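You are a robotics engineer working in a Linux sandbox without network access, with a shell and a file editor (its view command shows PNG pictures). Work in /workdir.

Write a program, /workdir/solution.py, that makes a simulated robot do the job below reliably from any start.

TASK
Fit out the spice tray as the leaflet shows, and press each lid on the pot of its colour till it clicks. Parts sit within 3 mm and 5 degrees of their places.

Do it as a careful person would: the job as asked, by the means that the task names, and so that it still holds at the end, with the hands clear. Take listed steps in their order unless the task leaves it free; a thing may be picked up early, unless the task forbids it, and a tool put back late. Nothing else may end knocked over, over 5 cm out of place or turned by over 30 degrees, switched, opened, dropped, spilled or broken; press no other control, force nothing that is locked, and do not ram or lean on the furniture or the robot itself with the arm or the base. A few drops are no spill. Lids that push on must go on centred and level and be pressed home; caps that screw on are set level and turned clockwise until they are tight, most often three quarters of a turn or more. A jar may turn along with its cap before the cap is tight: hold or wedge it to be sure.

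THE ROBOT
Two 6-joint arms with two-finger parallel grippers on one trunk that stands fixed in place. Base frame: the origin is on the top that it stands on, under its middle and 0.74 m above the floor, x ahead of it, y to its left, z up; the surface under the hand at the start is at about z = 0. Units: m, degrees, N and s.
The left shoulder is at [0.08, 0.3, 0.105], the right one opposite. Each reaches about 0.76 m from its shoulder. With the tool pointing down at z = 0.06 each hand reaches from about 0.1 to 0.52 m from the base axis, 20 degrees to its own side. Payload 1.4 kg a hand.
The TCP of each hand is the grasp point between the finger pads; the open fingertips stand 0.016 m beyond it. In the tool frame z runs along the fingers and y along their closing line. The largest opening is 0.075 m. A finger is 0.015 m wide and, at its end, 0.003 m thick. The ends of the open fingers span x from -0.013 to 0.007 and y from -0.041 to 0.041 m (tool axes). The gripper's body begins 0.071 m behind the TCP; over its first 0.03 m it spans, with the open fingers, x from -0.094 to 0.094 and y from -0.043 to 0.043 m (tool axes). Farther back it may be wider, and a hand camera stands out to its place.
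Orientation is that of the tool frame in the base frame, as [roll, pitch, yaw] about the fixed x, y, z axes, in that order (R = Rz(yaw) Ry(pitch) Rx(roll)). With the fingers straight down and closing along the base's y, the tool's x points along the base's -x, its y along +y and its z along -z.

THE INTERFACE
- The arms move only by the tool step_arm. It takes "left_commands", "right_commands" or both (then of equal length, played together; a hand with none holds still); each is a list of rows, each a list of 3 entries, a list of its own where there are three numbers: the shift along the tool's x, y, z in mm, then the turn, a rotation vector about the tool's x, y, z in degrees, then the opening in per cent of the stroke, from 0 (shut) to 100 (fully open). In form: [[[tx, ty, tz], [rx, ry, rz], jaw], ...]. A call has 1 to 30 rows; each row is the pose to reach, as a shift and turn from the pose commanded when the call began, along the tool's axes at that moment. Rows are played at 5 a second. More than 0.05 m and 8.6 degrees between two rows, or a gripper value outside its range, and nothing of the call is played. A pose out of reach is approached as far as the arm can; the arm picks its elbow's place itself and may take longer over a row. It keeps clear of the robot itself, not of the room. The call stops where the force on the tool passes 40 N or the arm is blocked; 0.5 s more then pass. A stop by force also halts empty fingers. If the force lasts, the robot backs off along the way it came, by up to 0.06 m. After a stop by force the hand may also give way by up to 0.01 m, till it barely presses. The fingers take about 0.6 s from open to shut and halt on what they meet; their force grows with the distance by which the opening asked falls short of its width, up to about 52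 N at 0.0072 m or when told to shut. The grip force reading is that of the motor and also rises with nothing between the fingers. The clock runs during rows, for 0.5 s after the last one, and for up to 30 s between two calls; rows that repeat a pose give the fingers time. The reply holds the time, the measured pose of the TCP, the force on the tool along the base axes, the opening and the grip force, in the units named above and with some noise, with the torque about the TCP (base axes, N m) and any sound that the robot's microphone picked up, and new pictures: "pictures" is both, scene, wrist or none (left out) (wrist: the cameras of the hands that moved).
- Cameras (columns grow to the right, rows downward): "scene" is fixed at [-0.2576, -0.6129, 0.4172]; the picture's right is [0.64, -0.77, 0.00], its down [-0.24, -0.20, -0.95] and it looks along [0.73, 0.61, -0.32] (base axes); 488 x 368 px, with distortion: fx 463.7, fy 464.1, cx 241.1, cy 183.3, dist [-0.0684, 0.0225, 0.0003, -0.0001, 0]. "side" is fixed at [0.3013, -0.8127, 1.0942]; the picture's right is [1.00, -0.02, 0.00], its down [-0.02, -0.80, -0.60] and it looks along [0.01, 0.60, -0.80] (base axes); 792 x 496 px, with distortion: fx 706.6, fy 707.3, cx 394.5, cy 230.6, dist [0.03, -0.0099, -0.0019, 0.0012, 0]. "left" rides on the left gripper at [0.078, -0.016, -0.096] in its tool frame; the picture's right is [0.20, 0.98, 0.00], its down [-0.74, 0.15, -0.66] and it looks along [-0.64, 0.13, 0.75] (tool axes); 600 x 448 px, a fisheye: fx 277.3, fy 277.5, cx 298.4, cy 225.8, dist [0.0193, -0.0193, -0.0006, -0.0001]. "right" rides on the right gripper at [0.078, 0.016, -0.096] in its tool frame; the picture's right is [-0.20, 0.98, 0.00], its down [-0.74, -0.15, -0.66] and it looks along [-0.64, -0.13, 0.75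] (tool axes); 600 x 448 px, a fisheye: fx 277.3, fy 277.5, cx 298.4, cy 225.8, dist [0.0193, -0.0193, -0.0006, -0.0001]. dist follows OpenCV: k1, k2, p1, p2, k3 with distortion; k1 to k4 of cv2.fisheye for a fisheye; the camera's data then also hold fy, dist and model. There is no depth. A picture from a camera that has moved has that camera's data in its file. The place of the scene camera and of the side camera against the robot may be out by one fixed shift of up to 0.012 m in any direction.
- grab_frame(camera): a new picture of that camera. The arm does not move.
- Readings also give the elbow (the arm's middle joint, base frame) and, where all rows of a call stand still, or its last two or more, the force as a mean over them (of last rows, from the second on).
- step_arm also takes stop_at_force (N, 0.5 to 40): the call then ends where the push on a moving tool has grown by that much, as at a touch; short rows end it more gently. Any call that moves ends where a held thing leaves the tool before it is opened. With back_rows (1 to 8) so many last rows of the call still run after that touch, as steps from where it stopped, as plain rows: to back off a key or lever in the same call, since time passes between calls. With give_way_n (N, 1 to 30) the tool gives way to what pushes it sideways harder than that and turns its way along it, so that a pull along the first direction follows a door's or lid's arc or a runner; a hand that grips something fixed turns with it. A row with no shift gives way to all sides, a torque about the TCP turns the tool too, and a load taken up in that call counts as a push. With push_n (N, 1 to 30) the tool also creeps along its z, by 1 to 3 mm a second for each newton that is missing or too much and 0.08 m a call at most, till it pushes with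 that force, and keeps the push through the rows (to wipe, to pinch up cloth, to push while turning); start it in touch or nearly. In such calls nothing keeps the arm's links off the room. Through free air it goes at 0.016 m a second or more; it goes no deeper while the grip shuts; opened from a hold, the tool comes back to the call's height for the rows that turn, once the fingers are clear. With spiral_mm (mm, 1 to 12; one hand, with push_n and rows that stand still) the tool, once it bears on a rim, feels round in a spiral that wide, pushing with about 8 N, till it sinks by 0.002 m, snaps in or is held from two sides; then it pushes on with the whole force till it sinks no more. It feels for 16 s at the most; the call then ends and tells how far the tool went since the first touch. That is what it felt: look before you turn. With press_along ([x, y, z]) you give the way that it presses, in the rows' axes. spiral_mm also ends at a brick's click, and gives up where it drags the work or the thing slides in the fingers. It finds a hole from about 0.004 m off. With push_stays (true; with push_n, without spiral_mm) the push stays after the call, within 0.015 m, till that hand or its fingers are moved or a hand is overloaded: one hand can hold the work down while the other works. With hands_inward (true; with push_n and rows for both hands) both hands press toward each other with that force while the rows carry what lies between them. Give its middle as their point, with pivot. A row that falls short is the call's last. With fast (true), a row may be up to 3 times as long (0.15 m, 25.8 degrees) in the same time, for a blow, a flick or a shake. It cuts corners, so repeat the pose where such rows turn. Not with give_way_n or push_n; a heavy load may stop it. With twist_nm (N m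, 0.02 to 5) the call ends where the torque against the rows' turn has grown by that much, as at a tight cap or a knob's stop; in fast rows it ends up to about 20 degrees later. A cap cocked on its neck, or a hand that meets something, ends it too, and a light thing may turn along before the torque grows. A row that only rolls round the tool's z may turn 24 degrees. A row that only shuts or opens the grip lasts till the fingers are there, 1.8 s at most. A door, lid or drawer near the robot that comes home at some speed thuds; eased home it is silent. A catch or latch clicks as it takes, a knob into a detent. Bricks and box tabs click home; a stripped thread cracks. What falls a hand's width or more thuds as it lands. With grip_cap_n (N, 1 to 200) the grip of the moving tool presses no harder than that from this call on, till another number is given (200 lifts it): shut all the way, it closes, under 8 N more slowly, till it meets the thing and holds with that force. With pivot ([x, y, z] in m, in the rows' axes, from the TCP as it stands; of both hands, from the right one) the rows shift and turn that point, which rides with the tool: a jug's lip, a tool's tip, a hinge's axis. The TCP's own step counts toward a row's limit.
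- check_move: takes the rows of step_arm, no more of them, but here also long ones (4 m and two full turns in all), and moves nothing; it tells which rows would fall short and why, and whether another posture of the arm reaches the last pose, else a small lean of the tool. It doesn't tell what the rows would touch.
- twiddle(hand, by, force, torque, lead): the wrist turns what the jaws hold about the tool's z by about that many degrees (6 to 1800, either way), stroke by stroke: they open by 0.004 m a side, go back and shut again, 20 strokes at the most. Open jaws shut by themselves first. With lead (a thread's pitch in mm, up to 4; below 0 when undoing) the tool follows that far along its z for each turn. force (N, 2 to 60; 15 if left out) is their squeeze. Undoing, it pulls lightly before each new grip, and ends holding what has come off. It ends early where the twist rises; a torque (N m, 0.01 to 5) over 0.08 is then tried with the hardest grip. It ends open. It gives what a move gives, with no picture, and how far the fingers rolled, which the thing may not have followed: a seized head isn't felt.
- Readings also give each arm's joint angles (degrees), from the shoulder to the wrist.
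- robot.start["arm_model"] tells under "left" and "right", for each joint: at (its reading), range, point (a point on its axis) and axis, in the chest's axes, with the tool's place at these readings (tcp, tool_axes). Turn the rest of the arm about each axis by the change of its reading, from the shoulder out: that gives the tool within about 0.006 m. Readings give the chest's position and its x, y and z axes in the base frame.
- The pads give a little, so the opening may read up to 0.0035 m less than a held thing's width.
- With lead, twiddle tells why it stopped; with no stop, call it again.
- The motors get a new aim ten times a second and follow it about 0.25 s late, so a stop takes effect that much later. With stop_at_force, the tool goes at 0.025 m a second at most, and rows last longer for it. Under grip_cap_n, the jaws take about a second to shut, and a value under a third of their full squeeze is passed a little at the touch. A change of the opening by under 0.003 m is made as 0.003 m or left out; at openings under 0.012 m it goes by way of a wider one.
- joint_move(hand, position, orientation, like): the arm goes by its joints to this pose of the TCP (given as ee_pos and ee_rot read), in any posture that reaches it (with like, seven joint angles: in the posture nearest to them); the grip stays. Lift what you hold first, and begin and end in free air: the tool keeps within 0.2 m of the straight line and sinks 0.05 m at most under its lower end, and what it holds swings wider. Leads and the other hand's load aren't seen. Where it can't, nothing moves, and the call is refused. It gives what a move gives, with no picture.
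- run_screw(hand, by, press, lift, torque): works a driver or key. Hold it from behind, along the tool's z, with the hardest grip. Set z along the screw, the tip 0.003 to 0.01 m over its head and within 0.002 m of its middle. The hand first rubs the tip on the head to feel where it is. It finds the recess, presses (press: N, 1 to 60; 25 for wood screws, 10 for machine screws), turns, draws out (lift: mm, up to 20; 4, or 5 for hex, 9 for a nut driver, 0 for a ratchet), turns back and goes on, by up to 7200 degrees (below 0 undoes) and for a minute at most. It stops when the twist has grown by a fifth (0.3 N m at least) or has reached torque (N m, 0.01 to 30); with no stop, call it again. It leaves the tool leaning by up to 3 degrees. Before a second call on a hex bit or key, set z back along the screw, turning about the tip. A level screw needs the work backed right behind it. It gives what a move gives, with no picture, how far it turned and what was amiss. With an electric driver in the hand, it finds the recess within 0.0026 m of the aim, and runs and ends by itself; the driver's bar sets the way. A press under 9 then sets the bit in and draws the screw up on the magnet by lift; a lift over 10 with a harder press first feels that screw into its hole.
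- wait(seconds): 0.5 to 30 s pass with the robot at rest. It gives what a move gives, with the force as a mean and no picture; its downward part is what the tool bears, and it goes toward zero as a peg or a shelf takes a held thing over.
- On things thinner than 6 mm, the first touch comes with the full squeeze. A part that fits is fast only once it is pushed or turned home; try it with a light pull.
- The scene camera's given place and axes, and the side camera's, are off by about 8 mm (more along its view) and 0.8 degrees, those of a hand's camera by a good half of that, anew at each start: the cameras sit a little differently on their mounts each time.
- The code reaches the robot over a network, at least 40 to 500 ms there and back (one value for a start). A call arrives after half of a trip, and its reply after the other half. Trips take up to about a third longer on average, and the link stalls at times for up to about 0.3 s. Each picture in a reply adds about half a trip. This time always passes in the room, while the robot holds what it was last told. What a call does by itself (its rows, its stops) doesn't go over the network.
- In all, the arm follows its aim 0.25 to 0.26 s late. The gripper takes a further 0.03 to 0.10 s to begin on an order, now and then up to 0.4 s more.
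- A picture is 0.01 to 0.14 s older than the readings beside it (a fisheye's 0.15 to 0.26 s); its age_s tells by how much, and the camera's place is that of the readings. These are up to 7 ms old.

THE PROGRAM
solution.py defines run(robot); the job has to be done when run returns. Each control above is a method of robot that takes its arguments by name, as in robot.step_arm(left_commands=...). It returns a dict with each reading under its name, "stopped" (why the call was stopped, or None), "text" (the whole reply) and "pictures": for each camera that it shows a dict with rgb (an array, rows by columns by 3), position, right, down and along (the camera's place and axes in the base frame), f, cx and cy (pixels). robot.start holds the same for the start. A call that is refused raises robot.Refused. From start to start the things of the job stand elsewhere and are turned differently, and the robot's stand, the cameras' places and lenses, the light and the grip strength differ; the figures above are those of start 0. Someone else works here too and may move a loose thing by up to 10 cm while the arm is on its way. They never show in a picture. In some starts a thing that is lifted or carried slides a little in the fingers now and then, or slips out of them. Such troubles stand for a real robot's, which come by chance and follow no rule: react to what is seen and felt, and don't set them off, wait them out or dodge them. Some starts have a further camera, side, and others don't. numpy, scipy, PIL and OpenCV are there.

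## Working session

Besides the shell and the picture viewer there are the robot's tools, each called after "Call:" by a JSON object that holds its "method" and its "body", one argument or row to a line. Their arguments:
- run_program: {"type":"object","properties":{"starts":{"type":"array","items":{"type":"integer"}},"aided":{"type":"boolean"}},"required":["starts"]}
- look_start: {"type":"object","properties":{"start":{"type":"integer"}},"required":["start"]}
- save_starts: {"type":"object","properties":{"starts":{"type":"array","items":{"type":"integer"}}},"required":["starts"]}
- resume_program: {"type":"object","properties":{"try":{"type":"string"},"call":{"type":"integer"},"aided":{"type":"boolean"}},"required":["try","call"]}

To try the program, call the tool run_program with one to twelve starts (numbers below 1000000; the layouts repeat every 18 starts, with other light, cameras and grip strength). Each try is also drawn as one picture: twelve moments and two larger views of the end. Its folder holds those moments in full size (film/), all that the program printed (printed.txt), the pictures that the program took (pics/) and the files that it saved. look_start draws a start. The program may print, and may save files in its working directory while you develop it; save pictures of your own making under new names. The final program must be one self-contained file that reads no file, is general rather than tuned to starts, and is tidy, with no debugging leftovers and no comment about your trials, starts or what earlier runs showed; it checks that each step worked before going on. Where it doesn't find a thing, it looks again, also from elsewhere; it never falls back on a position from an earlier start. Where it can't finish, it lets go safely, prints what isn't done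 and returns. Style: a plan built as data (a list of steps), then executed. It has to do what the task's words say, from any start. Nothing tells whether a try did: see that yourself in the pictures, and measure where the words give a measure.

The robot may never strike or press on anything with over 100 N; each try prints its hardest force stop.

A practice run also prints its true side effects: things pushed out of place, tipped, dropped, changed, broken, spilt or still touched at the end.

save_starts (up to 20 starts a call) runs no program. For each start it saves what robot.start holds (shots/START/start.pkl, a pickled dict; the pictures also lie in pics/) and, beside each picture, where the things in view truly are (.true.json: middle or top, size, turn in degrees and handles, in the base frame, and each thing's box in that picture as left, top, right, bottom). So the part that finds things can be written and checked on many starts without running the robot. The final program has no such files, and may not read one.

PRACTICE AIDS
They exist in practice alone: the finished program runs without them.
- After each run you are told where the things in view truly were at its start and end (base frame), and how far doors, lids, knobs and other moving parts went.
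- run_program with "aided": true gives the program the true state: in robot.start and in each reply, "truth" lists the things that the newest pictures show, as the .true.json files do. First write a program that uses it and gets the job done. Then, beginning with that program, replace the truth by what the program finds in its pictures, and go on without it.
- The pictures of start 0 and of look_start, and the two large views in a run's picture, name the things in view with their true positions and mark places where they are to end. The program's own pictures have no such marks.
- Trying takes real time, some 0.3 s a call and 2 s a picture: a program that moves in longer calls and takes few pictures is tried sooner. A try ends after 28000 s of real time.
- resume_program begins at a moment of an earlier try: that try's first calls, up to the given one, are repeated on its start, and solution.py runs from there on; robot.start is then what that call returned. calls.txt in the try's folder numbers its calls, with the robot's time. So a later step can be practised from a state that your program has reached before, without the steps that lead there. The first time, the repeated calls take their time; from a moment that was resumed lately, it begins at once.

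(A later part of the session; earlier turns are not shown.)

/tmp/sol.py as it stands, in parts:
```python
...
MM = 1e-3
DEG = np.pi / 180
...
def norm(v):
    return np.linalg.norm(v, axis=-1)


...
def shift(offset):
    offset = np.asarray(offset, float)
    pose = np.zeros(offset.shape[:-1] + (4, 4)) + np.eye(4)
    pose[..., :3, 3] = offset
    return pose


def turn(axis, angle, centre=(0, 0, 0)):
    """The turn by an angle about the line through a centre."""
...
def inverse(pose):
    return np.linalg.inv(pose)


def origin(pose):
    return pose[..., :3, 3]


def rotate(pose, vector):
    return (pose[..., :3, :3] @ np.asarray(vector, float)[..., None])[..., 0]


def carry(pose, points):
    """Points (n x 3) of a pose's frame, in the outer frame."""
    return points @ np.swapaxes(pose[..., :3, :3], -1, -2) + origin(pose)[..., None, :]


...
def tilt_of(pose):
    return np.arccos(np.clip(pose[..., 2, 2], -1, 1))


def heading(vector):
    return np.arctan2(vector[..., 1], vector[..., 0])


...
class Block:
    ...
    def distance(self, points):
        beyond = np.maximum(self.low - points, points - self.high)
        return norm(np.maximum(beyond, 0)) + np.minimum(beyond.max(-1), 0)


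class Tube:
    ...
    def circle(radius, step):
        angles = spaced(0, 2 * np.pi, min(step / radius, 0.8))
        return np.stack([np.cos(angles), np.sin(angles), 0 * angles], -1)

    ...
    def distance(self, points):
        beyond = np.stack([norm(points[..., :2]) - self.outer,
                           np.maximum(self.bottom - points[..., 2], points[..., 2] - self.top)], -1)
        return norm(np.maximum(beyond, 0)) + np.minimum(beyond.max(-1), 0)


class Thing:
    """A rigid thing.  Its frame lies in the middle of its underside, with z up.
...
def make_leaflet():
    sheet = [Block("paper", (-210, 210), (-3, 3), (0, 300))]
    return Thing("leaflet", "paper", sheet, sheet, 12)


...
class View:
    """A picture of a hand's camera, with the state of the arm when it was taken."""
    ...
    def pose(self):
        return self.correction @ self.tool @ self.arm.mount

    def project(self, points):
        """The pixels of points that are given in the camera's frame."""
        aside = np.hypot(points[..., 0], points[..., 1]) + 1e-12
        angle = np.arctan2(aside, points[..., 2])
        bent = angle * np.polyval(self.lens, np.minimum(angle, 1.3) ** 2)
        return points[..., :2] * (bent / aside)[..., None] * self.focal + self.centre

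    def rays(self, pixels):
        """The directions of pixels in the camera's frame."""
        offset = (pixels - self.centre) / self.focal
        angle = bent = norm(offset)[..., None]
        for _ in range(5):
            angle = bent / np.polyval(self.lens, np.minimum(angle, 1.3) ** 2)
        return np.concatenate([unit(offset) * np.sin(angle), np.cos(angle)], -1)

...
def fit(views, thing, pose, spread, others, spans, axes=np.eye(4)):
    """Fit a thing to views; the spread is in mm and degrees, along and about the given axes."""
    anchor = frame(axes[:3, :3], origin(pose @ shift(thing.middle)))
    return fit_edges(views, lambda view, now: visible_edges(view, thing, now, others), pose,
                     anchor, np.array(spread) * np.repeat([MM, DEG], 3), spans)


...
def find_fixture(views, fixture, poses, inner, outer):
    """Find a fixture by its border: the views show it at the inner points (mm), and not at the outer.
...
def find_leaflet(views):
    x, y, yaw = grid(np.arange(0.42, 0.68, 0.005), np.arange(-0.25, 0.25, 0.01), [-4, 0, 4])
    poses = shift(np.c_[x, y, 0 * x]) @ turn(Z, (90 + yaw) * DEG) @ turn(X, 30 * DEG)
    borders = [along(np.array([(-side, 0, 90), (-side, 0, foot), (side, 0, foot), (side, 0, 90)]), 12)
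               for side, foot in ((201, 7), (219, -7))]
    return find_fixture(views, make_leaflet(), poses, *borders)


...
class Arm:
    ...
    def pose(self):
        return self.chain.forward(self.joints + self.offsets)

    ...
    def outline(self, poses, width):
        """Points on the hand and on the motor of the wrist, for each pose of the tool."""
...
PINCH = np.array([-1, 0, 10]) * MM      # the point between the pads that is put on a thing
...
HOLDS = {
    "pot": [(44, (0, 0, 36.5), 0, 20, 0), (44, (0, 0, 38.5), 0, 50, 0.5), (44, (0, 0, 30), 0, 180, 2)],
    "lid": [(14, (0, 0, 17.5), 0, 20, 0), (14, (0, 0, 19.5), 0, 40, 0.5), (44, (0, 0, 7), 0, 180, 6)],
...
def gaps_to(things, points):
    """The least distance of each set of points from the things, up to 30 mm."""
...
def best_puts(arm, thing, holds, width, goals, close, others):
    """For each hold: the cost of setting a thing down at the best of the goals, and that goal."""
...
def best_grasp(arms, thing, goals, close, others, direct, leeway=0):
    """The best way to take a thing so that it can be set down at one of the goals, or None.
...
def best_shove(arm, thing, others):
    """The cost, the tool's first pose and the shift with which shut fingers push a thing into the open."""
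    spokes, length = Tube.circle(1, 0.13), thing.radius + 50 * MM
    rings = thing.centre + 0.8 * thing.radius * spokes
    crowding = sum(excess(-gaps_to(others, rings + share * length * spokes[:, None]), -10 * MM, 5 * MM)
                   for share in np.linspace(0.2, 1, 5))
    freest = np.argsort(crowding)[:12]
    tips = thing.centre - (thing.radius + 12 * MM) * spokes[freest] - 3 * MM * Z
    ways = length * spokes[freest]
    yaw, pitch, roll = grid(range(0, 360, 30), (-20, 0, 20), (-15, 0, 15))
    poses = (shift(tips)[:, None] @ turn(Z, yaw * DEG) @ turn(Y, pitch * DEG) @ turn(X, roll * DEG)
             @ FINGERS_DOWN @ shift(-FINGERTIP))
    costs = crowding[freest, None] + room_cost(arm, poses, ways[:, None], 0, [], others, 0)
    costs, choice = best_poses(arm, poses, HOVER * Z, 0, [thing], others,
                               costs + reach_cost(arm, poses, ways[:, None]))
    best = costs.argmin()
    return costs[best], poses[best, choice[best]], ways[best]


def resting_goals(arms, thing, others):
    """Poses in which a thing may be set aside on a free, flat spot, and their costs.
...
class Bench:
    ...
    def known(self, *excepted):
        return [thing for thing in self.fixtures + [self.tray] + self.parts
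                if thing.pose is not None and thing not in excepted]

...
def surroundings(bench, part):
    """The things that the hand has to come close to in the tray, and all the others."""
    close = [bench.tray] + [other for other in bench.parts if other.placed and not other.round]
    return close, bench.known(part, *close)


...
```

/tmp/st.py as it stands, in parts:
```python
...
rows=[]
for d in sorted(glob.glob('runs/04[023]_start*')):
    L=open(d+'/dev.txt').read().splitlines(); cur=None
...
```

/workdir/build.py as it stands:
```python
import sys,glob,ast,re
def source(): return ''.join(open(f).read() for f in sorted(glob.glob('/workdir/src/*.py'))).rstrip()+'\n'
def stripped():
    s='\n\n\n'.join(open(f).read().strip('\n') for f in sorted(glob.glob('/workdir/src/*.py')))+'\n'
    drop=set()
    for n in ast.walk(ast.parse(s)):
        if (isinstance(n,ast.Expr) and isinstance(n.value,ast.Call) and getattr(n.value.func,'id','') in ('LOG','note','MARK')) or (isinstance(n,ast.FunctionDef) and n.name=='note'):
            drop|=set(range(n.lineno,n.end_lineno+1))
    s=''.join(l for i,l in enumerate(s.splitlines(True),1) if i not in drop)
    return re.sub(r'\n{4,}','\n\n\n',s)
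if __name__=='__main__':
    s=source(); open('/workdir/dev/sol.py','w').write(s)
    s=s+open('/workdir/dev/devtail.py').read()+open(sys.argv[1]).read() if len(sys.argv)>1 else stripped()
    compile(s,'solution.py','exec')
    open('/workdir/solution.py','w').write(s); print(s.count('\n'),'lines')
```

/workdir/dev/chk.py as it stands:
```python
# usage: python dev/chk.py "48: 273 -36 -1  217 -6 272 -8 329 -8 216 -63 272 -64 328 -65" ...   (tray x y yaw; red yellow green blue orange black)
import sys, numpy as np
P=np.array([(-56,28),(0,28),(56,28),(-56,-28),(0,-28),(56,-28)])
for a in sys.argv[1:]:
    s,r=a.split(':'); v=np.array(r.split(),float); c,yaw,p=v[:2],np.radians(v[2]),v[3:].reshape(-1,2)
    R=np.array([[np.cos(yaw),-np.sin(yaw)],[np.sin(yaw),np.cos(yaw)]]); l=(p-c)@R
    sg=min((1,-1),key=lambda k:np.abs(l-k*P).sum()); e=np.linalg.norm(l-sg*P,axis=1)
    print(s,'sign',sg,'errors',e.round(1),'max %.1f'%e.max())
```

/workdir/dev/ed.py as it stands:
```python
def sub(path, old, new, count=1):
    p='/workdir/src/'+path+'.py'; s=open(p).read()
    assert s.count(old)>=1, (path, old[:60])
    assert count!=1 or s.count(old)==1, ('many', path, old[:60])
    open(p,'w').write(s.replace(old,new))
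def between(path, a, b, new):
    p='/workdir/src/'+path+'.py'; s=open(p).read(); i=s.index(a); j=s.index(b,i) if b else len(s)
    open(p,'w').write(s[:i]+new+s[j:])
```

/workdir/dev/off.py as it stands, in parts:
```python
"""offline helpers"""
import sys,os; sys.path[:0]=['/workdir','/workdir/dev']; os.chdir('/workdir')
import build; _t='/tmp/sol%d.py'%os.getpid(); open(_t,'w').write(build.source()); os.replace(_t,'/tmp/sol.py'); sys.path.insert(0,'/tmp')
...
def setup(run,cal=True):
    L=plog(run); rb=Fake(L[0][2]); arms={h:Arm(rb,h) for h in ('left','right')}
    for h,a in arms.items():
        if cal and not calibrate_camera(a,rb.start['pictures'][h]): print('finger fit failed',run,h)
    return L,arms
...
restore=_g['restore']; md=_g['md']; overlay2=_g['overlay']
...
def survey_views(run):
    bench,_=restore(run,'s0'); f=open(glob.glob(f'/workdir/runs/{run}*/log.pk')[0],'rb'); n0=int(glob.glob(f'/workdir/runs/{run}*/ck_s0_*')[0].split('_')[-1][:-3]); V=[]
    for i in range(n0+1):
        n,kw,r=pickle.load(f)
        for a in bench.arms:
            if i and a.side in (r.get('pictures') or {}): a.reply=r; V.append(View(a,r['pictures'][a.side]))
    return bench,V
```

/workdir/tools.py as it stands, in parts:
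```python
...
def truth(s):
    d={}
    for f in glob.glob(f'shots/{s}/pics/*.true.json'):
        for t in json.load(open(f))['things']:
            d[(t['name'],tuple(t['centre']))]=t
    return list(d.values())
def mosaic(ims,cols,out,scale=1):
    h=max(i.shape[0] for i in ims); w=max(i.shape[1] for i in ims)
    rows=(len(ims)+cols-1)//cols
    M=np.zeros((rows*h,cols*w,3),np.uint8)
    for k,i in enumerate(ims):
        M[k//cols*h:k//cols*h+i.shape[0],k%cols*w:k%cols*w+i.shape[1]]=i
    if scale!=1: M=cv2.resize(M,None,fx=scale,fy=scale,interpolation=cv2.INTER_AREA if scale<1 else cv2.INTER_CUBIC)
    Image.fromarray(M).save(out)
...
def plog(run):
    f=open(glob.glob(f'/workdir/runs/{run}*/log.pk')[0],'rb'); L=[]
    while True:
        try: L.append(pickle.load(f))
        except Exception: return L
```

View /workdir/pics/m.png

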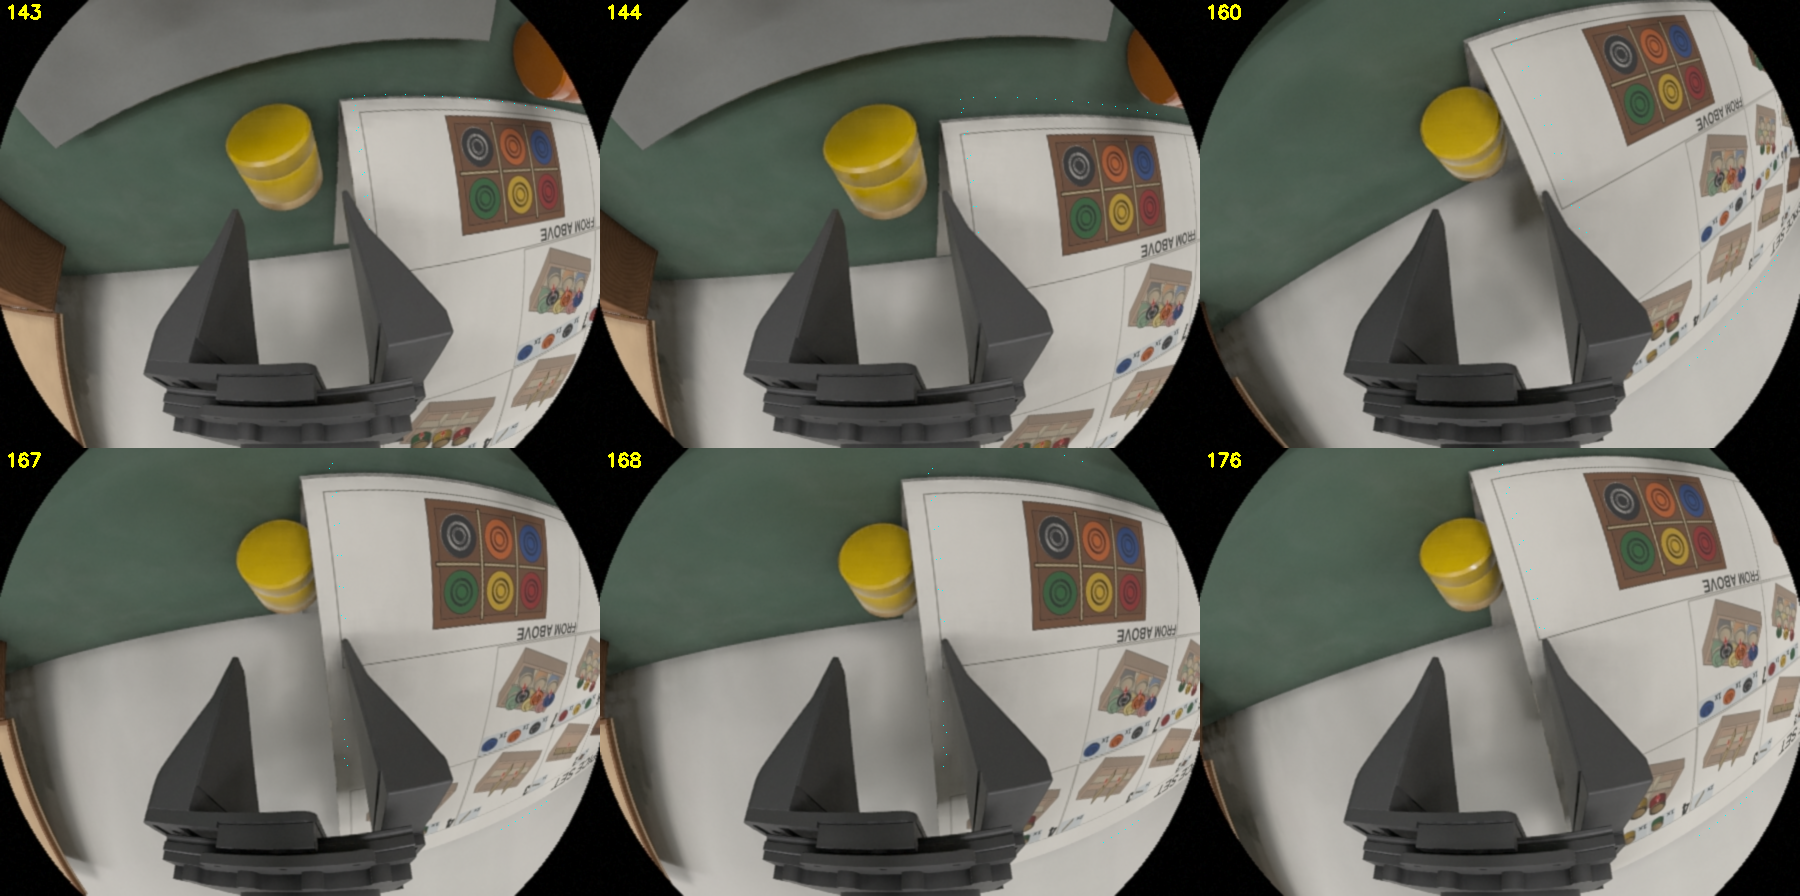

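```bash
cd /workdir && cat > dev/t_leaf.py <<'E'
from off import *
import time
for run in sys.argv[1].split(','):
    bench,V=survey_views(run); s=int(run.split('start')[1]); T=truth(s%18); rack=[t for t in T if t['name']=='long divider'][0]['centre']
    out=[]
    for arm in bench.arms:
        views=[v for v in V if v.arm is arm][:7]; r=find_leaflet(views)
        if not r: out.append(arm.side[0]+' none'); continue
        lf=r[0]; t0=time.time(); p0=lf.pose
        p,sup=fit(views,lf,p0,(8,8,1,.5,2,3),[],(10,6,4,3))
        c=lambda q:((carry(q,np.array([[arm.outward*.21,0,0]]))[0]-np.r_[rack[:2],0]-[.092,-.23+arm.outward*.21,0])/MM).round(0)
        out.append('%s coarse %s fine %s yaw %.1f tilt %.1f sup %.2f'%(arm.side[0],c(p0),c(p),heading(p[:3,0])/DEG,tilt_of(p)/DEG,sup))
    print(run[9:],*out,sep=' | ',flush=True)
E
cd dev; (python t_leaf.py 044_start125,044_start119,044_start120,044_start121,044_start122,042_start107 > /tmp/a.txt 2>&1 &  python t_leaf.py 044_start123,044_start124,044_start126,043_start111,043_start112,040_start53 > /tmp/b.txt 2>&1; wait); cat /tmp/a.txt /tmp/b.txt
cd ..; python dev/chk.py "119: 354 -43 -87 379 14 381 -42 385 -97 324 11 327 -45 330 -99" "120: 273 -35 0 217 -6 273 -6 330 -7 216 -63 274 -62 329 -63" "121: 313 -3 -87 338 55 342 -2 344 -57 282 50 284 -5 289 -61" "122: 349 -91 -90 375 -35 378 -90 377 -147 321 -35 321 -91 320 -148" "123: 331 -37 -90 359 18 359 -38 359 -93 301 20 302 -37 304 -92" "124: 365 -115 12 304 -99 359 -87 413 -76 317 -153 371 -143 426 -131" "126: 349 -40 -90 377 17 378 -40 376 -97 320 16 321 -40 320 -96"
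```

```text
125 | l coarse [27. -6.  0.] fine [27. -1. -2.] yaw 85.1 tilt 30.4 sup 0.52 | r coarse [  7. -15.   0.] fine [ 3. -5. -3.] yaw 88.2 tilt 29.7 sup 0.60
119 | l coarse [  2. -15.   0.] fine [  5. -12.  -1.] yaw 89.5 tilt 29.6 sup 0.61 | r coarse [  2. -15.   0.] fine [  5. -14.  -1.] yaw 90.5 tilt 30.1 sup 0.55
120 | l coarse [ 27. -36.   0.] fine [ 21. -36.  -3.] yaw 87.8 tilt 30.4 sup 0.57 | r coarse [ 12. -35.   0.] fine [  5. -37.  -0.] yaw 88.5 tilt 30.6 sup 0.62
121 | l coarse [ 22. -36.   0.] fine [  7. -39.  -1.] yaw 88.9 tilt 29.8 sup 0.55 | r coarse [  2. -45.   0.] fine [  3. -42.  -2.] yaw 90.1 tilt 29.8 sup 0.65
122 | l coarse [12. 15.  0.] fine [ 9. 14.  3.] yaw 90.3 tilt 31.9 sup 0.49 | r coarse [12. 15.  0.] fine [ 6. 14.  3.] yaw 89.8 tilt 32.2 sup 0.51
107 | l coarse [27. -6.  0.] fine [16. -2.  0.] yaw 86.6 tilt 31.4 sup 0.53 | r coarse [ 7. -5.  0.] fine [ 2. -5. -3.] yaw 88.5 tilt 29.7 sup 0.51
123 | l coarse [ -3. -25.   0.] fine [ -8. -31.  -1.] yaw 91.2 tilt 29.9 sup 0.45 | r coarse [  2. -25.   0.] fine [ -6. -28.   4.] yaw 89.0 tilt 30.4 sup 0.58
124 | l coarse [12. 85.  0.] fine [15. 84.  5.] yaw 88.6 tilt 32.5 sup 0.37 | r coarse [12. 85.  0.] fine [10. 81.  2.] yaw 90.9 tilt 31.7 sup 0.75
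126 | l coarse [ 32. -16.   0.] fine [ 16. -19.  -3.] yaw 89.0 tilt 29.4 sup 0.54 | r coarse [  7. -25.   0.] fine [  8. -21.  -1.] yaw 90.0 tilt 31.3 sup 0.46
111 | l coarse [17. 15.  0.] fine [23. 23. -1.] yaw 88.4 tilt 30.8 sup 0.50 | r coarse [12. 15.  0.] fine [19. 20. -3.] yaw 90.1 tilt 30.1 sup 0.49
112 | l coarse [14. 10.  0.] fine [ 5.  9. -2.] yaw 91.3 tilt 29.8 sup 0.60 | r coarse [39. 11.  0.] fine [21.  7. -1.] yaw 92.5 tilt 30.7 sup 0.62
53 | l coarse [27. -6.  0.] fine [24. -1. -1.] yaw 85.5 tilt 30.3 sup 0.52 | r coarse [12. -5.  0.] fine [ 5. -6. -4.] yaw 88.5 tilt 29.6 sup 0.58
119 sign 1 errors [0.4 1.1 0.5 1.  1.1 1.7] max 1.7
120 sign 1 errors [1.  1.  1.  1.  1.4 0. ] max 1.4
121 sign 1 errors [0.6 1.1 0.5 1.5 1.2 1.2] max 1.5
122 sign 1 errors [2.  1.4 0.  0.  0.  1.4] max 2.0
123 sign 1 errors [1.  1.  0.  2.2 1.  1.4] max 2.2
124 sign 1 errors [0.5 0.6 1.  1.4 0.6 0.5] max 1.4
126 sign 1 errors [1.  1.  1.4 1.  0.  1. ] max 1.4
```

```bash
cd /workdir && cat > /tmp/e.py <<'E'
import sys; sys.path.insert(0,'/workdir/dev')
from ed import *
sub('b_shapes','''    sheet = [Block("paper", (-210, 210), (-3, 3), (0, 300))]
    return Thing("leaflet", "paper", sheet, sheet, 12)''','''    sheet, with_stand = ([Block("paper", (-210, 210), (back, 3), (0, 300))] for back in (-3, -36))
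    return Thing("leaflet", "paper", sheet, with_stand, 12)''')
sub('d_search','''    return find_fixture(views, make_leaflet(), poses, *borders)
''','''    found = find_fixture(views, make_leaflet(), poses, *borders)
    for leaflet in found:
        leaflet.pose, _ = fit(views, leaflet, leaflet.pose, (8, 8, 1, 0.5, 1, 3), (), (10, 6, 4, 3))
    return found
''')
sub('g_planning','''    "pot": [(44, (0, 0, 36.5), 0, 20, 0), (44, (0, 0, 38.5), 0, 50, 0.5), (44, (0, 0, 30), 0, 180, 2)],''',
'''    "pot": [(44, (0, 0, 36.5), 0, 20, 0), (44, (0, 0, 38.5), 0, 50, 0.5), (44, (0, 0, 30), 0, 180, 2),
            (44, (0, 0, 11), 0, 180, 4)],''')
sub('g_planning','''    freest = np.argsort(crowding)[:12]
''','''    ends = thing.centre + length * spokes
    crowding[(norm(ends - arm.chain.base) > 0.46) | (ends[:, 0] < 0.14)] = np.inf
    freest = np.argsort(crowding)[:12]
''')
sub('g_planning','''    """The cost, the tool's first pose and the shift with which shut fingers push a thing into the open."""''',
'''    """The cost, the tool's first pose and the shift with which shut fingers push a thing
    into the open, to where the arm reaches it well."""''')
E
python /tmp/e.py; cat > dev/t_125.py <<'E'
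from off import *
for run,tag in (('044_start125','s7'),('042_start107','s7'),('040_start53','s7')):
    _,V=survey_views(run); bench,plan=restore(run,tag)
    lf=find_leaflet(V[:14]); bench.fixtures=[f for f in bench.fixtures if f.kind!='leaflet']+lf
    print(run,'corner',carry(lf[0].pose,np.array([[-.21,0,0]]))/MM)
    pot=[p for p in bench.parts if p.name=='yellow pot'][0]; print(' pot',pot.centre/MM,tilt_of(pot.pose)/DEG)
    close,others=surroundings(bench,pot); R=resting_goals(bench.arms,pot,close+others)
    for lee in (0,8*MM):
        g=best_grasp(bench.arms,pot,R,[],close+others,False,lee)
        if g:
            tool=g.pose@g.hold; pts=g.arm.outline(tool,g.opening); c,p=best_puts(g.arm,pot,g.hold[None],g.width,R,[],close+others)
            print('  lee',lee,g.arm.side,'cost %.1f'%g.cost,'pinch',origin(g.hold@shift(PINCH))/MM,'z',tool[:3,2],'x',tool[:3,0],'gap to leaflet %.1f'%(gaps_to(lf,pts+0)/MM if 0 else lf[0].distance(carry(inverse(lf[0].pose),pts)).min()/MM),'put',origin(p[0])/MM,tilt_of(p[0])/DEG)
        else: print('  lee',lee,None)
    for a in bench.arms:
        c,p,w=best_shove(a,pot,bench.known(pot)); print('  shove',a.side,c,origin(p)/MM,w/MM)
E
cd dev; python t_125.py; python t_plan.py 17,13,14,15,2,5 | cut -c1-700
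```

```text
044_start125 corner [[ 538.23 -139.98    0.86]]
 pot [ 558.55 -181.94   17.82] 89.5557386163104
  lee 0 right cost 33.5 pinch [ 0.  0. 11.] z [ 0.5   0.17 -0.85] x [-0.86  0.05 -0.5 ] gap to leaflet 6.5 put [170.5   56.81  21.58] 89.99999999999999
  lee 0.008 right cost 33.5 pinch [ 0.  0. 11.] z [ 0.5   0.17 -0.85] x [-0.86  0.05 -0.5 ] gap to leaflet 7.2 put [170.5   56.81  21.58] 89.99999999999999
  shove left inf [ 511.08 -180.57   29.34] [80.1   5.25  0.  ]
  shove right 11.403952006479496 [ 592.32 -205.93   29.34] [-71.99  35.5    0.  ]
042_start107 corner [[ 533.68 -139.03    1.01]]
 pot [ 550.03 -180.6    22.59] 105.27837285783933
  lee 0 right cost 34.2 pinch [ 0.  0. 11.] z [ 0.42  0.18 -0.89] x [-0.91  0.12 -0.4 ] gap to leaflet 2.2 put [163.65 -20.68  21.58] 89.99999999999999
  lee 0.008 right cost 34.5 pinch [ 0.  0. 11.] z [ 0.42  0.18 -0.89] x [-0.91  0.12 -0.4 ] gap to leaflet 1.8 put [163.65 -20.68  21.58] 89.99999999999999
  shove left inf [ 502.57 -179.23   34.11] [80.1   5.25  0.  ]
  shove right 4.217239696434873 [ 578.53 -205.03   34.11] [-66.74  44.6    0.  ]
040_start53 corner [[ 538.46 -140.55    0.43]]
 pot [ 556.73 -180.95   18.02] 93.84739941050071
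  lee 0 right cost 33.7 pinch [ 0.  0. 11.] z [ 0.43  0.14 -0.89] x [-0.9  -0.01 -0.44] gap to leaflet 2.5 put [163.65 -20.68  21.58] 89.99999999999999
  lee 0.008 right cost 33.8 pinch [ 0.  0. 11.] z [ 0.42  0.29 -0.86] x [-0.91  0.07 -0.42] gap to leaflet 3.4 put [163.65 -20.68  21.58] 89.99999999999999
  shove left inf [ 509.27 -179.57   29.55] [80.1   5.25  0.  ]
  shove right 13.638809097418267 [ 590.5  -204.93   29.55] [-71.99  35.5    0.  ]
17 4s ld:l-0/1 sd:l-5/1 sd:l-10/1 gp:r-10/0 [yellow pot t90 r w44 phi-110 ->(0.23,0.03) 90 c33] [yellow pot t90 l w44 phi40 ->(0.22,-0.04) 0 c3] yp:l-0/0 rp:r-30/3 bp:r-0/1 op:l40/10 bp:r-20/2 gl:l-10/2 yl:l10/4 rl:l-0/2 bl:l-10/2 ol:l-0/2 bl:l-40/7
13 4s ld:l-5/1 sd:l-5/1 sd:l-10/1 [green pot t90 r w44 phi-80 ->(0.16,-0.01) 24 c9] gp:r-0/0 [yellow pot t90 r w44 phi-80 ->(0.26,0.17) 24 c12] yp:l-10/1 rp:r30/5 bp:r-0/0 op:r-0/1 [blue pot t90 r w44 phi-100 ->(0.16,-0.02) 90 c27] bp:l40/8 gl:r10/4 yl:l-10/2 rl:l-0/2 bl:l-10/2 ol:l-40/7 bl:l-0/1
14 4s ld:l-20/2 sd:l-20/2 sd:l-30/4 gp:r-0/0 [yellow pot t90 r w44 phi-70 ->(0.16,-0.00) 12 c17] yp:r-0/0 rp:r-10/0 [black pot t90 r w44 phi-70 ->(0.16,-0.00) 12 c6] bp:r-0/0 op:r-0/1 bp:r-0/1 gl:r-20/4 yl:r-10/2 rl:r-10/2 bl:r-20/3 [orange lid t52 d18 l w14 phi20 ->(0.16,0.00) 0 c15] ol:r-0/1 bl:l-10/2
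15 4s ld:l-10/1 sd:l-10/1 sd:l-20/2 [green pot t90 r w44 phi100 ->(0.22,-0.04) 90 c31] [green pot t90 d16 r w44 phi50 ->(0.20,-0.06) 12 c5] gp:r-0/0 yp:r-10/0 rp:r-10/0 bp:r-0/0 op:r-0/1 bp:r-10/1 gl:l-20/3 yl:l-20/3 rl:l-10/2 bl:l20/4 ol:l-10/2 bl:l-0/2
2 3s ld:l-10/1 sd:l-10/1 sd:l-15/2 gp:r-10/0 [yellow pot t90 r w44 phi-70 ->(0.16,-0.00) 12 c17] yp:r-10/0 rp:r-10/0 bp:r-0/1 op:r-0/1 bp:r-0/1 gl:l-20/3 yl:r-10/2 rl:l-10/2 bl:l10/3 ol:l30/6 bl:l-0/2
5 4s ld:l-0/1 sd:l-5/1 sd:l-5/1 gp:r-10/0 yp:r-10/0 rp:r-20/1 bp:r-0/1 op:r-10/1 [blue pot t90 d22 r w44 phi70 ->(0.21,-0.11) 24 c10] bp:l-10/1 gl:l-10/2 yl:l-0/2 rl:l-20/4 bl:l-0/2 ol:l-0/1 bl:l-0/1
```

```bash
cd /workdir && cat > /tmp/v1.py <<'E'
import sys; sys.path.insert(0,'/workdir/dev')
from off import *
L=plog('044_start125'); bench,plan=restore('044_start125','s7'); arm=bench.arms[1]; arm.reply=L[143][2]; v=View(arm,L[143][2]['pictures']['right'])
for px in ((80,276),(130,273),(270,254),(335,243)):
    d=rotate(v.pose,v.rays(np.array(px,float))); o=origin(v.pose); print(px,(o-d*o[2]/d[2])/MM)
ims=[]
for run in ('044_start125','044_start120','044_start124','043_start111','043_start112','044_start123'):
    b,V=survey_views(run); lf=find_leaflet(V[:14])[0]; v=V[2]; im=overlay2(v,[(lf,lf.pose,[])],1)
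    base=shift(origin(lf.pose))@turn(Z,heading(lf.pose[:3,0])-90*DEG)
    for D,c in ((.11,(255,0,0)),(.16,(0,0,255))):
        for u in v.project(carry(inverse(v.pose)@base,np.c_[np.full(40,D),np.linspace(-.6,.2,40),np.zeros(40)])): cv2.circle(im,tuple(u.round().astype(int)),1,c,-1)
    cv2.putText(im,run[9:],(5,18),0,.6,(255,255,0),2); ims.append(im); print(run,origin(lf.pose)/MM)
mosaic(ims,3,'pics/m.png')
E
python /tmp/v1.py
```

```text
(80, 276) [ 740.87 -560.82    0.  ]
(130, 273) [ 744.24 -443.71    0.  ]
(270, 254) [ 730.6  -229.31    0.  ]
(335, 243) [ 723.65 -154.34    0.  ]
044_start125 [546.92  69.84   1.55]
044_start120 [498.32 -61.49   0.88]
044_start124 [547.13   6.47   1.83]
043_start111 [555.82  94.49   0.74]
043_start112 [546.14 -13.1    0.03]
044_start123 [536.49 -56.2    0.32]
```

View /workdir/pics/m.png

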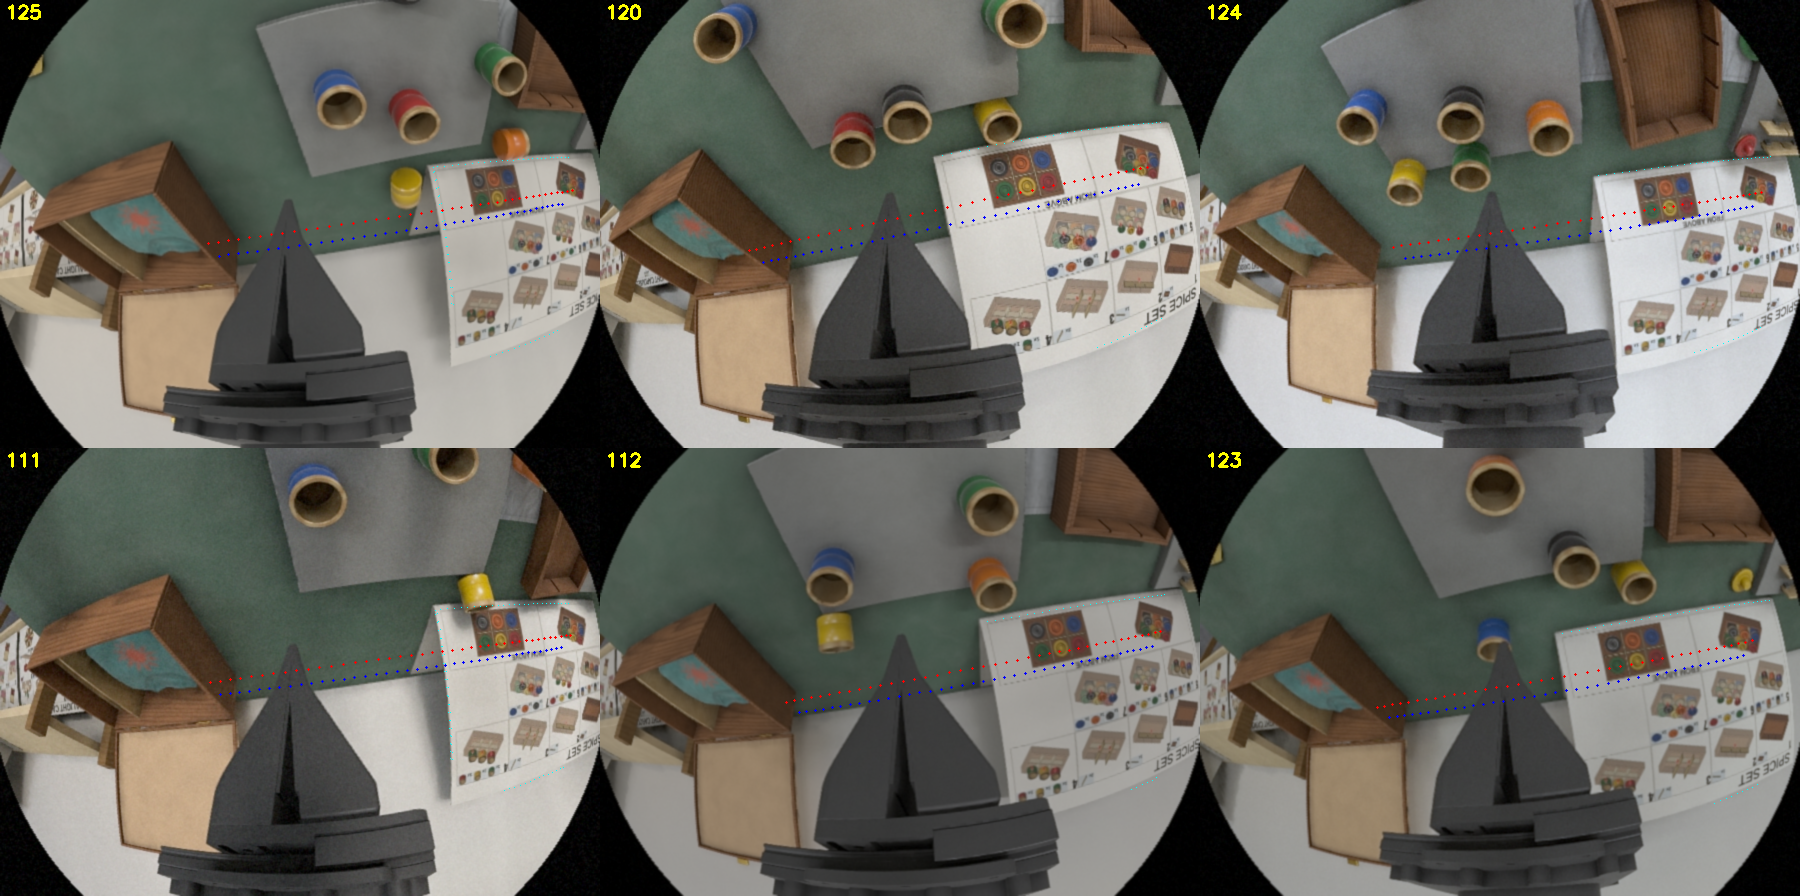

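```bash
cd /workdir && sed -i "s#runs/04\[023\]_start\*#runs/044_start*#" /tmp/st.py && python /tmp/st.py | cut -c1-220; grep -B7 -A6 "SETBACK" runs/044_start119/dev.txt | cut -c1-150; grep -B8 -A4 "SETBACK" runs/044_start123/dev.txt | cut -c1-150;  awk '/checkpoint s21/{f=1} /checkpoint s22/{f=0} f{print}' runs/044_start121/dev.txt | grep -v "tray tray" | cut -c1-150 | head -70
```

```text
47 first try 42
044_start119 green l [-0.2  0.6] 0.58 False leaps 0 / 0 []
044_start119 green l [5.7 4.2] 0.36 False leaps 0 / 5 [[-0.3, 0.6, 6.4, -0.3]]
044_start119 green l [-5.7 -4.3] 0.58 False leaps 0 / 5 [[-0.5, 0.6, 4.3, -0.4]]
044_start119 yellow l [ 6.5 -4.2] 0.4 False leaps 0 / 7 [[0.1, 0.0, 5.3, -0.5]]
044_start124 orange l [-0.1  0. ] 0.61 False leaps 0 / 4 [[-1.6, -0.4, 5.1, -0.0]]
[[-1.718 -1.29  -0.578 -2.78 ]
 [-1.49  -0.89   0.2   -1.4  ]
 [-0.65   0.1    0.8   -0.2  ]
 [ 0.49   0.6    2.     0.38 ]
 [ 0.918  1.018  2.508  1.306]]
[0.3968 0.596  0.655  0.71  ]
[230 t424] grasp miss [-0.29 -0.01  4.55 -0.02  0.24 -0.07] width 0.0142 50.2
[231 t426] load green lid l moved [ 3.6  0.1 -4.6  0.   0.5 -0. ] z 44.4 tilt 4.7 [0.94 0.94]
[231 t426] put 1.804812556908927
[232 t429] tray tray l moved [ 3.6 -2.3  0.5 -0.5 -0.   0.1] z 1.9 tilt 0.3 [0.76]
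[232 t429] load green lid l moved [-0.  -0.1  0.  -0.   0.   0. ] z 90.5 tilt 0.5 [0.56 0.65]
[232 t429] measure [-2.82 -3.95 43.34  0.44 -0.16 -0.23] F [-3.1  3.4 -2. ]
[233 t431] tray tray l moved [ 8.4 -7.5 -0.1  0.   0.3 -0.3] z 1.8 tilt 0.4 [0.3]
[233 t431] SETBACK the tray is not where it was
[236 t439] load green lid l moved [ 0.9  0.1 -1.4 -0.   0.7  0. ] z 85.9 tilt 0.7 [0.75 0.75]
[242 t455] tray tray r moved [-1.9  0.2 -2.6  0.2  0.1 -0.3] z -0.7 tilt 0.2 [0.87]
[242 t455] put 1.821892431859832
[244 t464] tray tray l moved [ 0.9 -0.2  1.8  0.2 -0.2  0.3] z 1.1 tilt 0.1 [0.83]
[244 t464] load green lid l moved [ 0.  -0.1  0.   0.   0.  -0. ] z 85.8 tilt 0.1 [0.71 0.71]
[244 t464] measure [ 2.74  5.32 39.81 -0.16 -0.13  0.52] F [-0.8  1.6 -1.2]
[245 t466] tray tray l moved [ 2.4 -4.6  3.8 -0.5 -0.2 -0.3] z 4.8 tilt 0.5 [0.71]
[245 t466] load green lid l moved [ 0. -0.  0.  0.  0. -0.] z 73.0 tilt 0.4 [0.65 0.69]
[245 t466] measure [-6.64  0.88 22.59  0.09  0.89  0.06] F [-2.4  2.9 -1.5]
[245 t466] placed green pot l moved [-0.2  0.6  0.  -0.  -0.   0. ] z 13.3 tilt 0.5 [0.58]
[246 t469] tray tray l moved [-8.5 11.8 -4.2  0.3  0.3 -1.2] z 0.7 tilt 0.1 [0.2]
[246 t469] SETBACK the tray is not where it was
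[249 t476] load green lid l moved [ 0.  0.  0.  0. -0. -0.] z 96.5 tilt 0.4 [0.75 0.75]
[255 t491] tray tray r moved [-3.5  4.9 -5.7  0.3  0.4 -0.1] z -0.8 tilt 0.1 [0.88]
[255 t491] put 1.807048729263854
[257 t500] tray tray l moved [ 0.4 -0.3  1.7  0.1 -0.1  0.4] z 0.9 tilt 0.0 [0.81]
[257 t500] load green lid l moved [-0.  0.  0.  0.  0. -0.] z 86.9 tilt 0.8 [0.76 0.74]
[257 t500] measure [ 2.44  6.   41.06  0.2  -0.78  0.46] F [-0.7  1.  -0.2]
[353 t845] tray tray r moved [ 0.   0.4 -0.3  0.2  0.1  0.2] z 0.4 tilt 0.3 [0.85]
[353 t845] placed red lid r moved [ 0.   0.1  0.  -0.   0.   0. ] z 45.7 tilt 0.3 [0.65]
[353 t845] MISS red lid [ 1.01 -0.01  0.  ] [-0.1  0.   1. ]
[356 t850] checkpoint s15
[360 t863] find black lid [214. 194.  20.] tilt 46 [0.42]
[362 t0] plan black lid ('left', np.float64(3.9))
[363 t868] confirm black lid l moved [ 1.9 -2.6 -1.8  0.9  1.4  0.6] z 10.0 tilt 44.2 [0.82 0.43]
[364 t869] confirm black lid l moved [ 0.7 -0.7 -1.  -0.1  0.3 -0. ] z 9.0 tilt 43.9 [0.87 0.44]
[365 t871] SETBACK the hand does not get to the black lid
[371 t0] veto right 4.215959147212894
[373 t0] plan black lid ('left', np.float64(5.0))
[374 t884] confirm black lid l moved [0.2 2.2 2.1 0.1 1.1 0.1] z 11.0 tilt 42.8 [0.82 0.37]
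[375 t886] confirm black lid l moved [-1.4  0.4  0.8 -3.9  2.3 -2.2] z 11.6 tilt 40.6 [0.75 0.33]
[532 t1058] checkpoint s21
[536 t1066] placed black lid r moved [-2.3 -2.1  0.   0.  -0.  -0. ] z 44.6 tilt 0.5 [0.49]
[536 t1066] MISS black lid [ 1.95 -2.35  0.  ] [-0.3 -0.4 -0.2]
[536 t1066] placed black lid r moved [-0.3 -0.1  0.   0.  -0.  -0. ] z 44.6 tilt 0.5 [0.46]
[537 t1070] placed black lid r moved [ 2.3  1.8 -0.  -0.   0.   0. ] z 44.5 tilt 0.3 [0.5]
[539 t1074] grasp miss [1.24 0.   0.51 0.   0.11 0.07] width 0.0141 52.2
[540 t1075] press 2 [0.1 0.1 2.1] False [-1.32 -0.13  0.51  0.08 -0.22 -0.17]
[541 t1076] placed black lid r moved [-0.4 -0.2 -0.  -0.   0.   0. ] z 44.6 tilt 0.4 [0.53]
[541 t1076] MISS black lid [ 0.63 -0.09  0.  ] [-0.7 -0.6  2.6]
[544 t1081] placed black lid r moved [-2.  -2.4  0.   0.  -0.  -0. ] z 44.8 tilt 0.4 [0.56]
[544 t1081] MISS black lid [ 2.27 -2.06  0.  ] [-0.6  0.2 -1.2]
[544 t1081] placed black lid r moved [ 0. -0.  0.  0. -0. -0.] z 44.8 tilt 0.4 [0.56]
[545 t1084] placed black lid r moved [-0.4 -0.2  0.   0.  -0.  -0. ] z 44.9 tilt 0.4 [0.53]
[547 t1088] grasp miss [0.01 0.   1.13 0.   0.21 0.11] width 0.0141 51.4
[548 t1089] press 2 [0.3 0.1 3.8] False [-0.19 -0.19 -0.73 -0.1  -0.21 -0.11]
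[549 t1091] placed black lid r moved [ 2.   2.3 -0.  -0.  -0.   0. ] z 44.8 tilt 0.4 [0.53]
[549 t1091] MISS black lid [ 0.56 -0.    0.  ] [0.  0.6 2.1]
[552 t1096] placed black lid r moved [-2.2 -2.5  0.   0.  -0.  -0. ] z 44.7 tilt 0.4 [0.46]
[552 t1096] MISS black lid [ 2.36 -2.28  0.  ] [-0.2 -0.2 -0.8]
[552 t1096] placed black lid r moved [-0.  -0.1  0.   0.  -0.  -0. ] z 44.7 tilt 0.4 [0.46]
[553 t1099] placed black lid r moved [-0.  -0.1  0.   0.  -0.  -0. ] z 44.7 tilt 0.4 [0.49]
[556 t1104] grasp miss [-1.12 -0.   -0.98  0.   -0.1  -0.12] width 0.0144 51.9
[557 t1105] press 2 [-1.1 -0.8  1.4] False [ 0.11  0.29  1.29 -0.08  0.1   0.22]
[558 t1106] placed black lid r moved [ 1.4  1.3 -0.  -0.  -0.   0. ] z 44.4 tilt 0.4 [0.57]
[558 t1106] MISS black lid [-0.04 -0.6   0.  ] [-0.2 -0.2  1.5]
[561 t1111] SETBACK the black pot is not in the middle of its cell
[568 t1118] placed black lid r moved [-2.1  1.1  0.  -0.  -0.   0. ] z 44.7 tilt 0.5 [0.42]
[568 t1118] MISS black lid [-1.16 -2.03  0.  ] [-0.2 -0.6  0.2]
[568 t1118] placed black lid r moved [-0.1  0.1  0.  -0.  -0.   0. ] z 44.7 tilt 0.5 [0.44]
[569 t1122] placed black lid r moved [-2.2 -2.   0.   0.  -0.  -0. ] z 44.6 tilt 0.4 [0.46]
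[571 t1125] grasp miss [ 0.12 -0.   -0.95  0.   -0.35 -0.18] width 0.0144 51.7
[572 t1126] press 2 [0.1 0.6 3.1] False [-0.74 -0.69  1.37  0.21  0.25  0.18]
[573 t1128] placed black lid r moved [ 1.8  1.4 -0.  -0.   0.   0. ] z 44.7 tilt 0.3 [0.54]
[573 t1128] MISS black lid [ 0.01 -0.93  0.  ] [0.7 0.6 2. ]
[576 t1133] placed black lid r moved [-3.7 -1.3  0.   0.  -0.  -0. ] z 44.7 tilt 0.4 [0.46]
[576 t1133] MISS black lid [ 1.12 -3.77  0.  ] [ 0.2 -0.2 -1.1]
[576 t1133] placed black lid r moved [-0. -0.  0.  0. -0. -0.] z 44.8 tilt 0.4 [0.46]
[577 t1136] placed black lid r moved [-0.2 -0.1  0.   0.  -0.  -0. ] z 44.7 tilt 0.3 [0.52]
[580 t1141] grasp miss [ 0.32 -0.    0.7  -0.    0.2  -0.04] width 0.0144 51.9
[581 t1142] press 2 [1.  1.5 4.7] False [-0.41 -0.26  0.6  -0.09 -0.11 -0.06]
[582 t1143] placed black lid r moved [ 2.8  1.9 -0.  -0.   0.   0. ] z 44.9 tilt 0.4 [0.55]
[582 t1143] MISS black lid [-0.37 -1.37  0.  ] [0.7 0.5 3.8]
[587 t1149] press 2 [0.1 1.1 4. ] False [-1.18 -0.   -0.14  0.   -0.29 -0.1 ]
[588 t1150] placed black lid r moved [-0.1  0.3 -0.  -0.   0.   0. ] z 44.6 tilt 0.4 [0.54]
[588 t1150] MISS black lid [-2.19  0.65  0.  ] [1.4 0.5 3.4]
[596 t1159] press 2 [-1.  -0.4  0.4] False [-1.23 -0.13  0.07  0.08  0.11  0.  ]
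[597 t1160] placed black lid r moved [ 0.1 -0.2 -0.  -0.   0.   0. ] z 44.7 tilt 0.4 [0.58]
[597 t1160] MISS black lid [-0.44  1.37  0.  ] [-1.4 -1.1 -0.6]
[601 t1165] press 2 [1.8 0.6 3. ] False [-0.31 -0.02  0.04 -0.09 -0.1  -0.  ]
[602 t1166] placed black lid r moved [-0.1  0.  -0.  -0.   0.   0. ] z 44.7 tilt 0.4 [0.54]
[602 t1166] MISS black lid [0.27 0.41 0.  ] [1.5 0.8 2.5]
[605 t1171] placed black lid r moved [-2.1 -1.8  0.   0.  -0.   0. ] z 44.9 tilt 0.4 [0.5]
[605 t1171] MISS black lid [ 1.75 -2.21  0.  ] [0.2 0.1 0.4]
[605 t1171] placed black lid r moved [-0. -0. -0.  0. -0.  0.] z 44.9 tilt 0.4 [0.5]
[606 t1175] placed black lid r moved [-0.1  0.   0.   0.  -0.  -0. ] z 44.6 tilt 0.4 [0.5]
[608 t1179] grasp miss [-0.25  0.   -0.46  0.    0.27  0.1 ] width 0.0148 52.1
[609 t1180] press 2 [-0.4 -0.5  2.8] False [ 0.46 -0.76  1.32  0.   -0.07 -0.1 ]
[610 t1181] placed black lid r moved [ 2.5  1.9 -0.  -0.   0.   0. ] z 44.6 tilt 0.4 [0.53]
[610 t1181] MISS black lid [-0.1   0.17  0.  ] [0.3 0.  2.5]
[613 t1186] SETBACK the black pot is not in the middle of its cell
[620 t1193] placed black lid r moved [ 0.1  0.1 -0.  -0.  -0.   0. ] z 44.5 tilt 0.5 [0.42]
[620 t1193] MISS black lid [-0.14  0.09  0.  ] [ 0.  -0.2 -0.6]
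```

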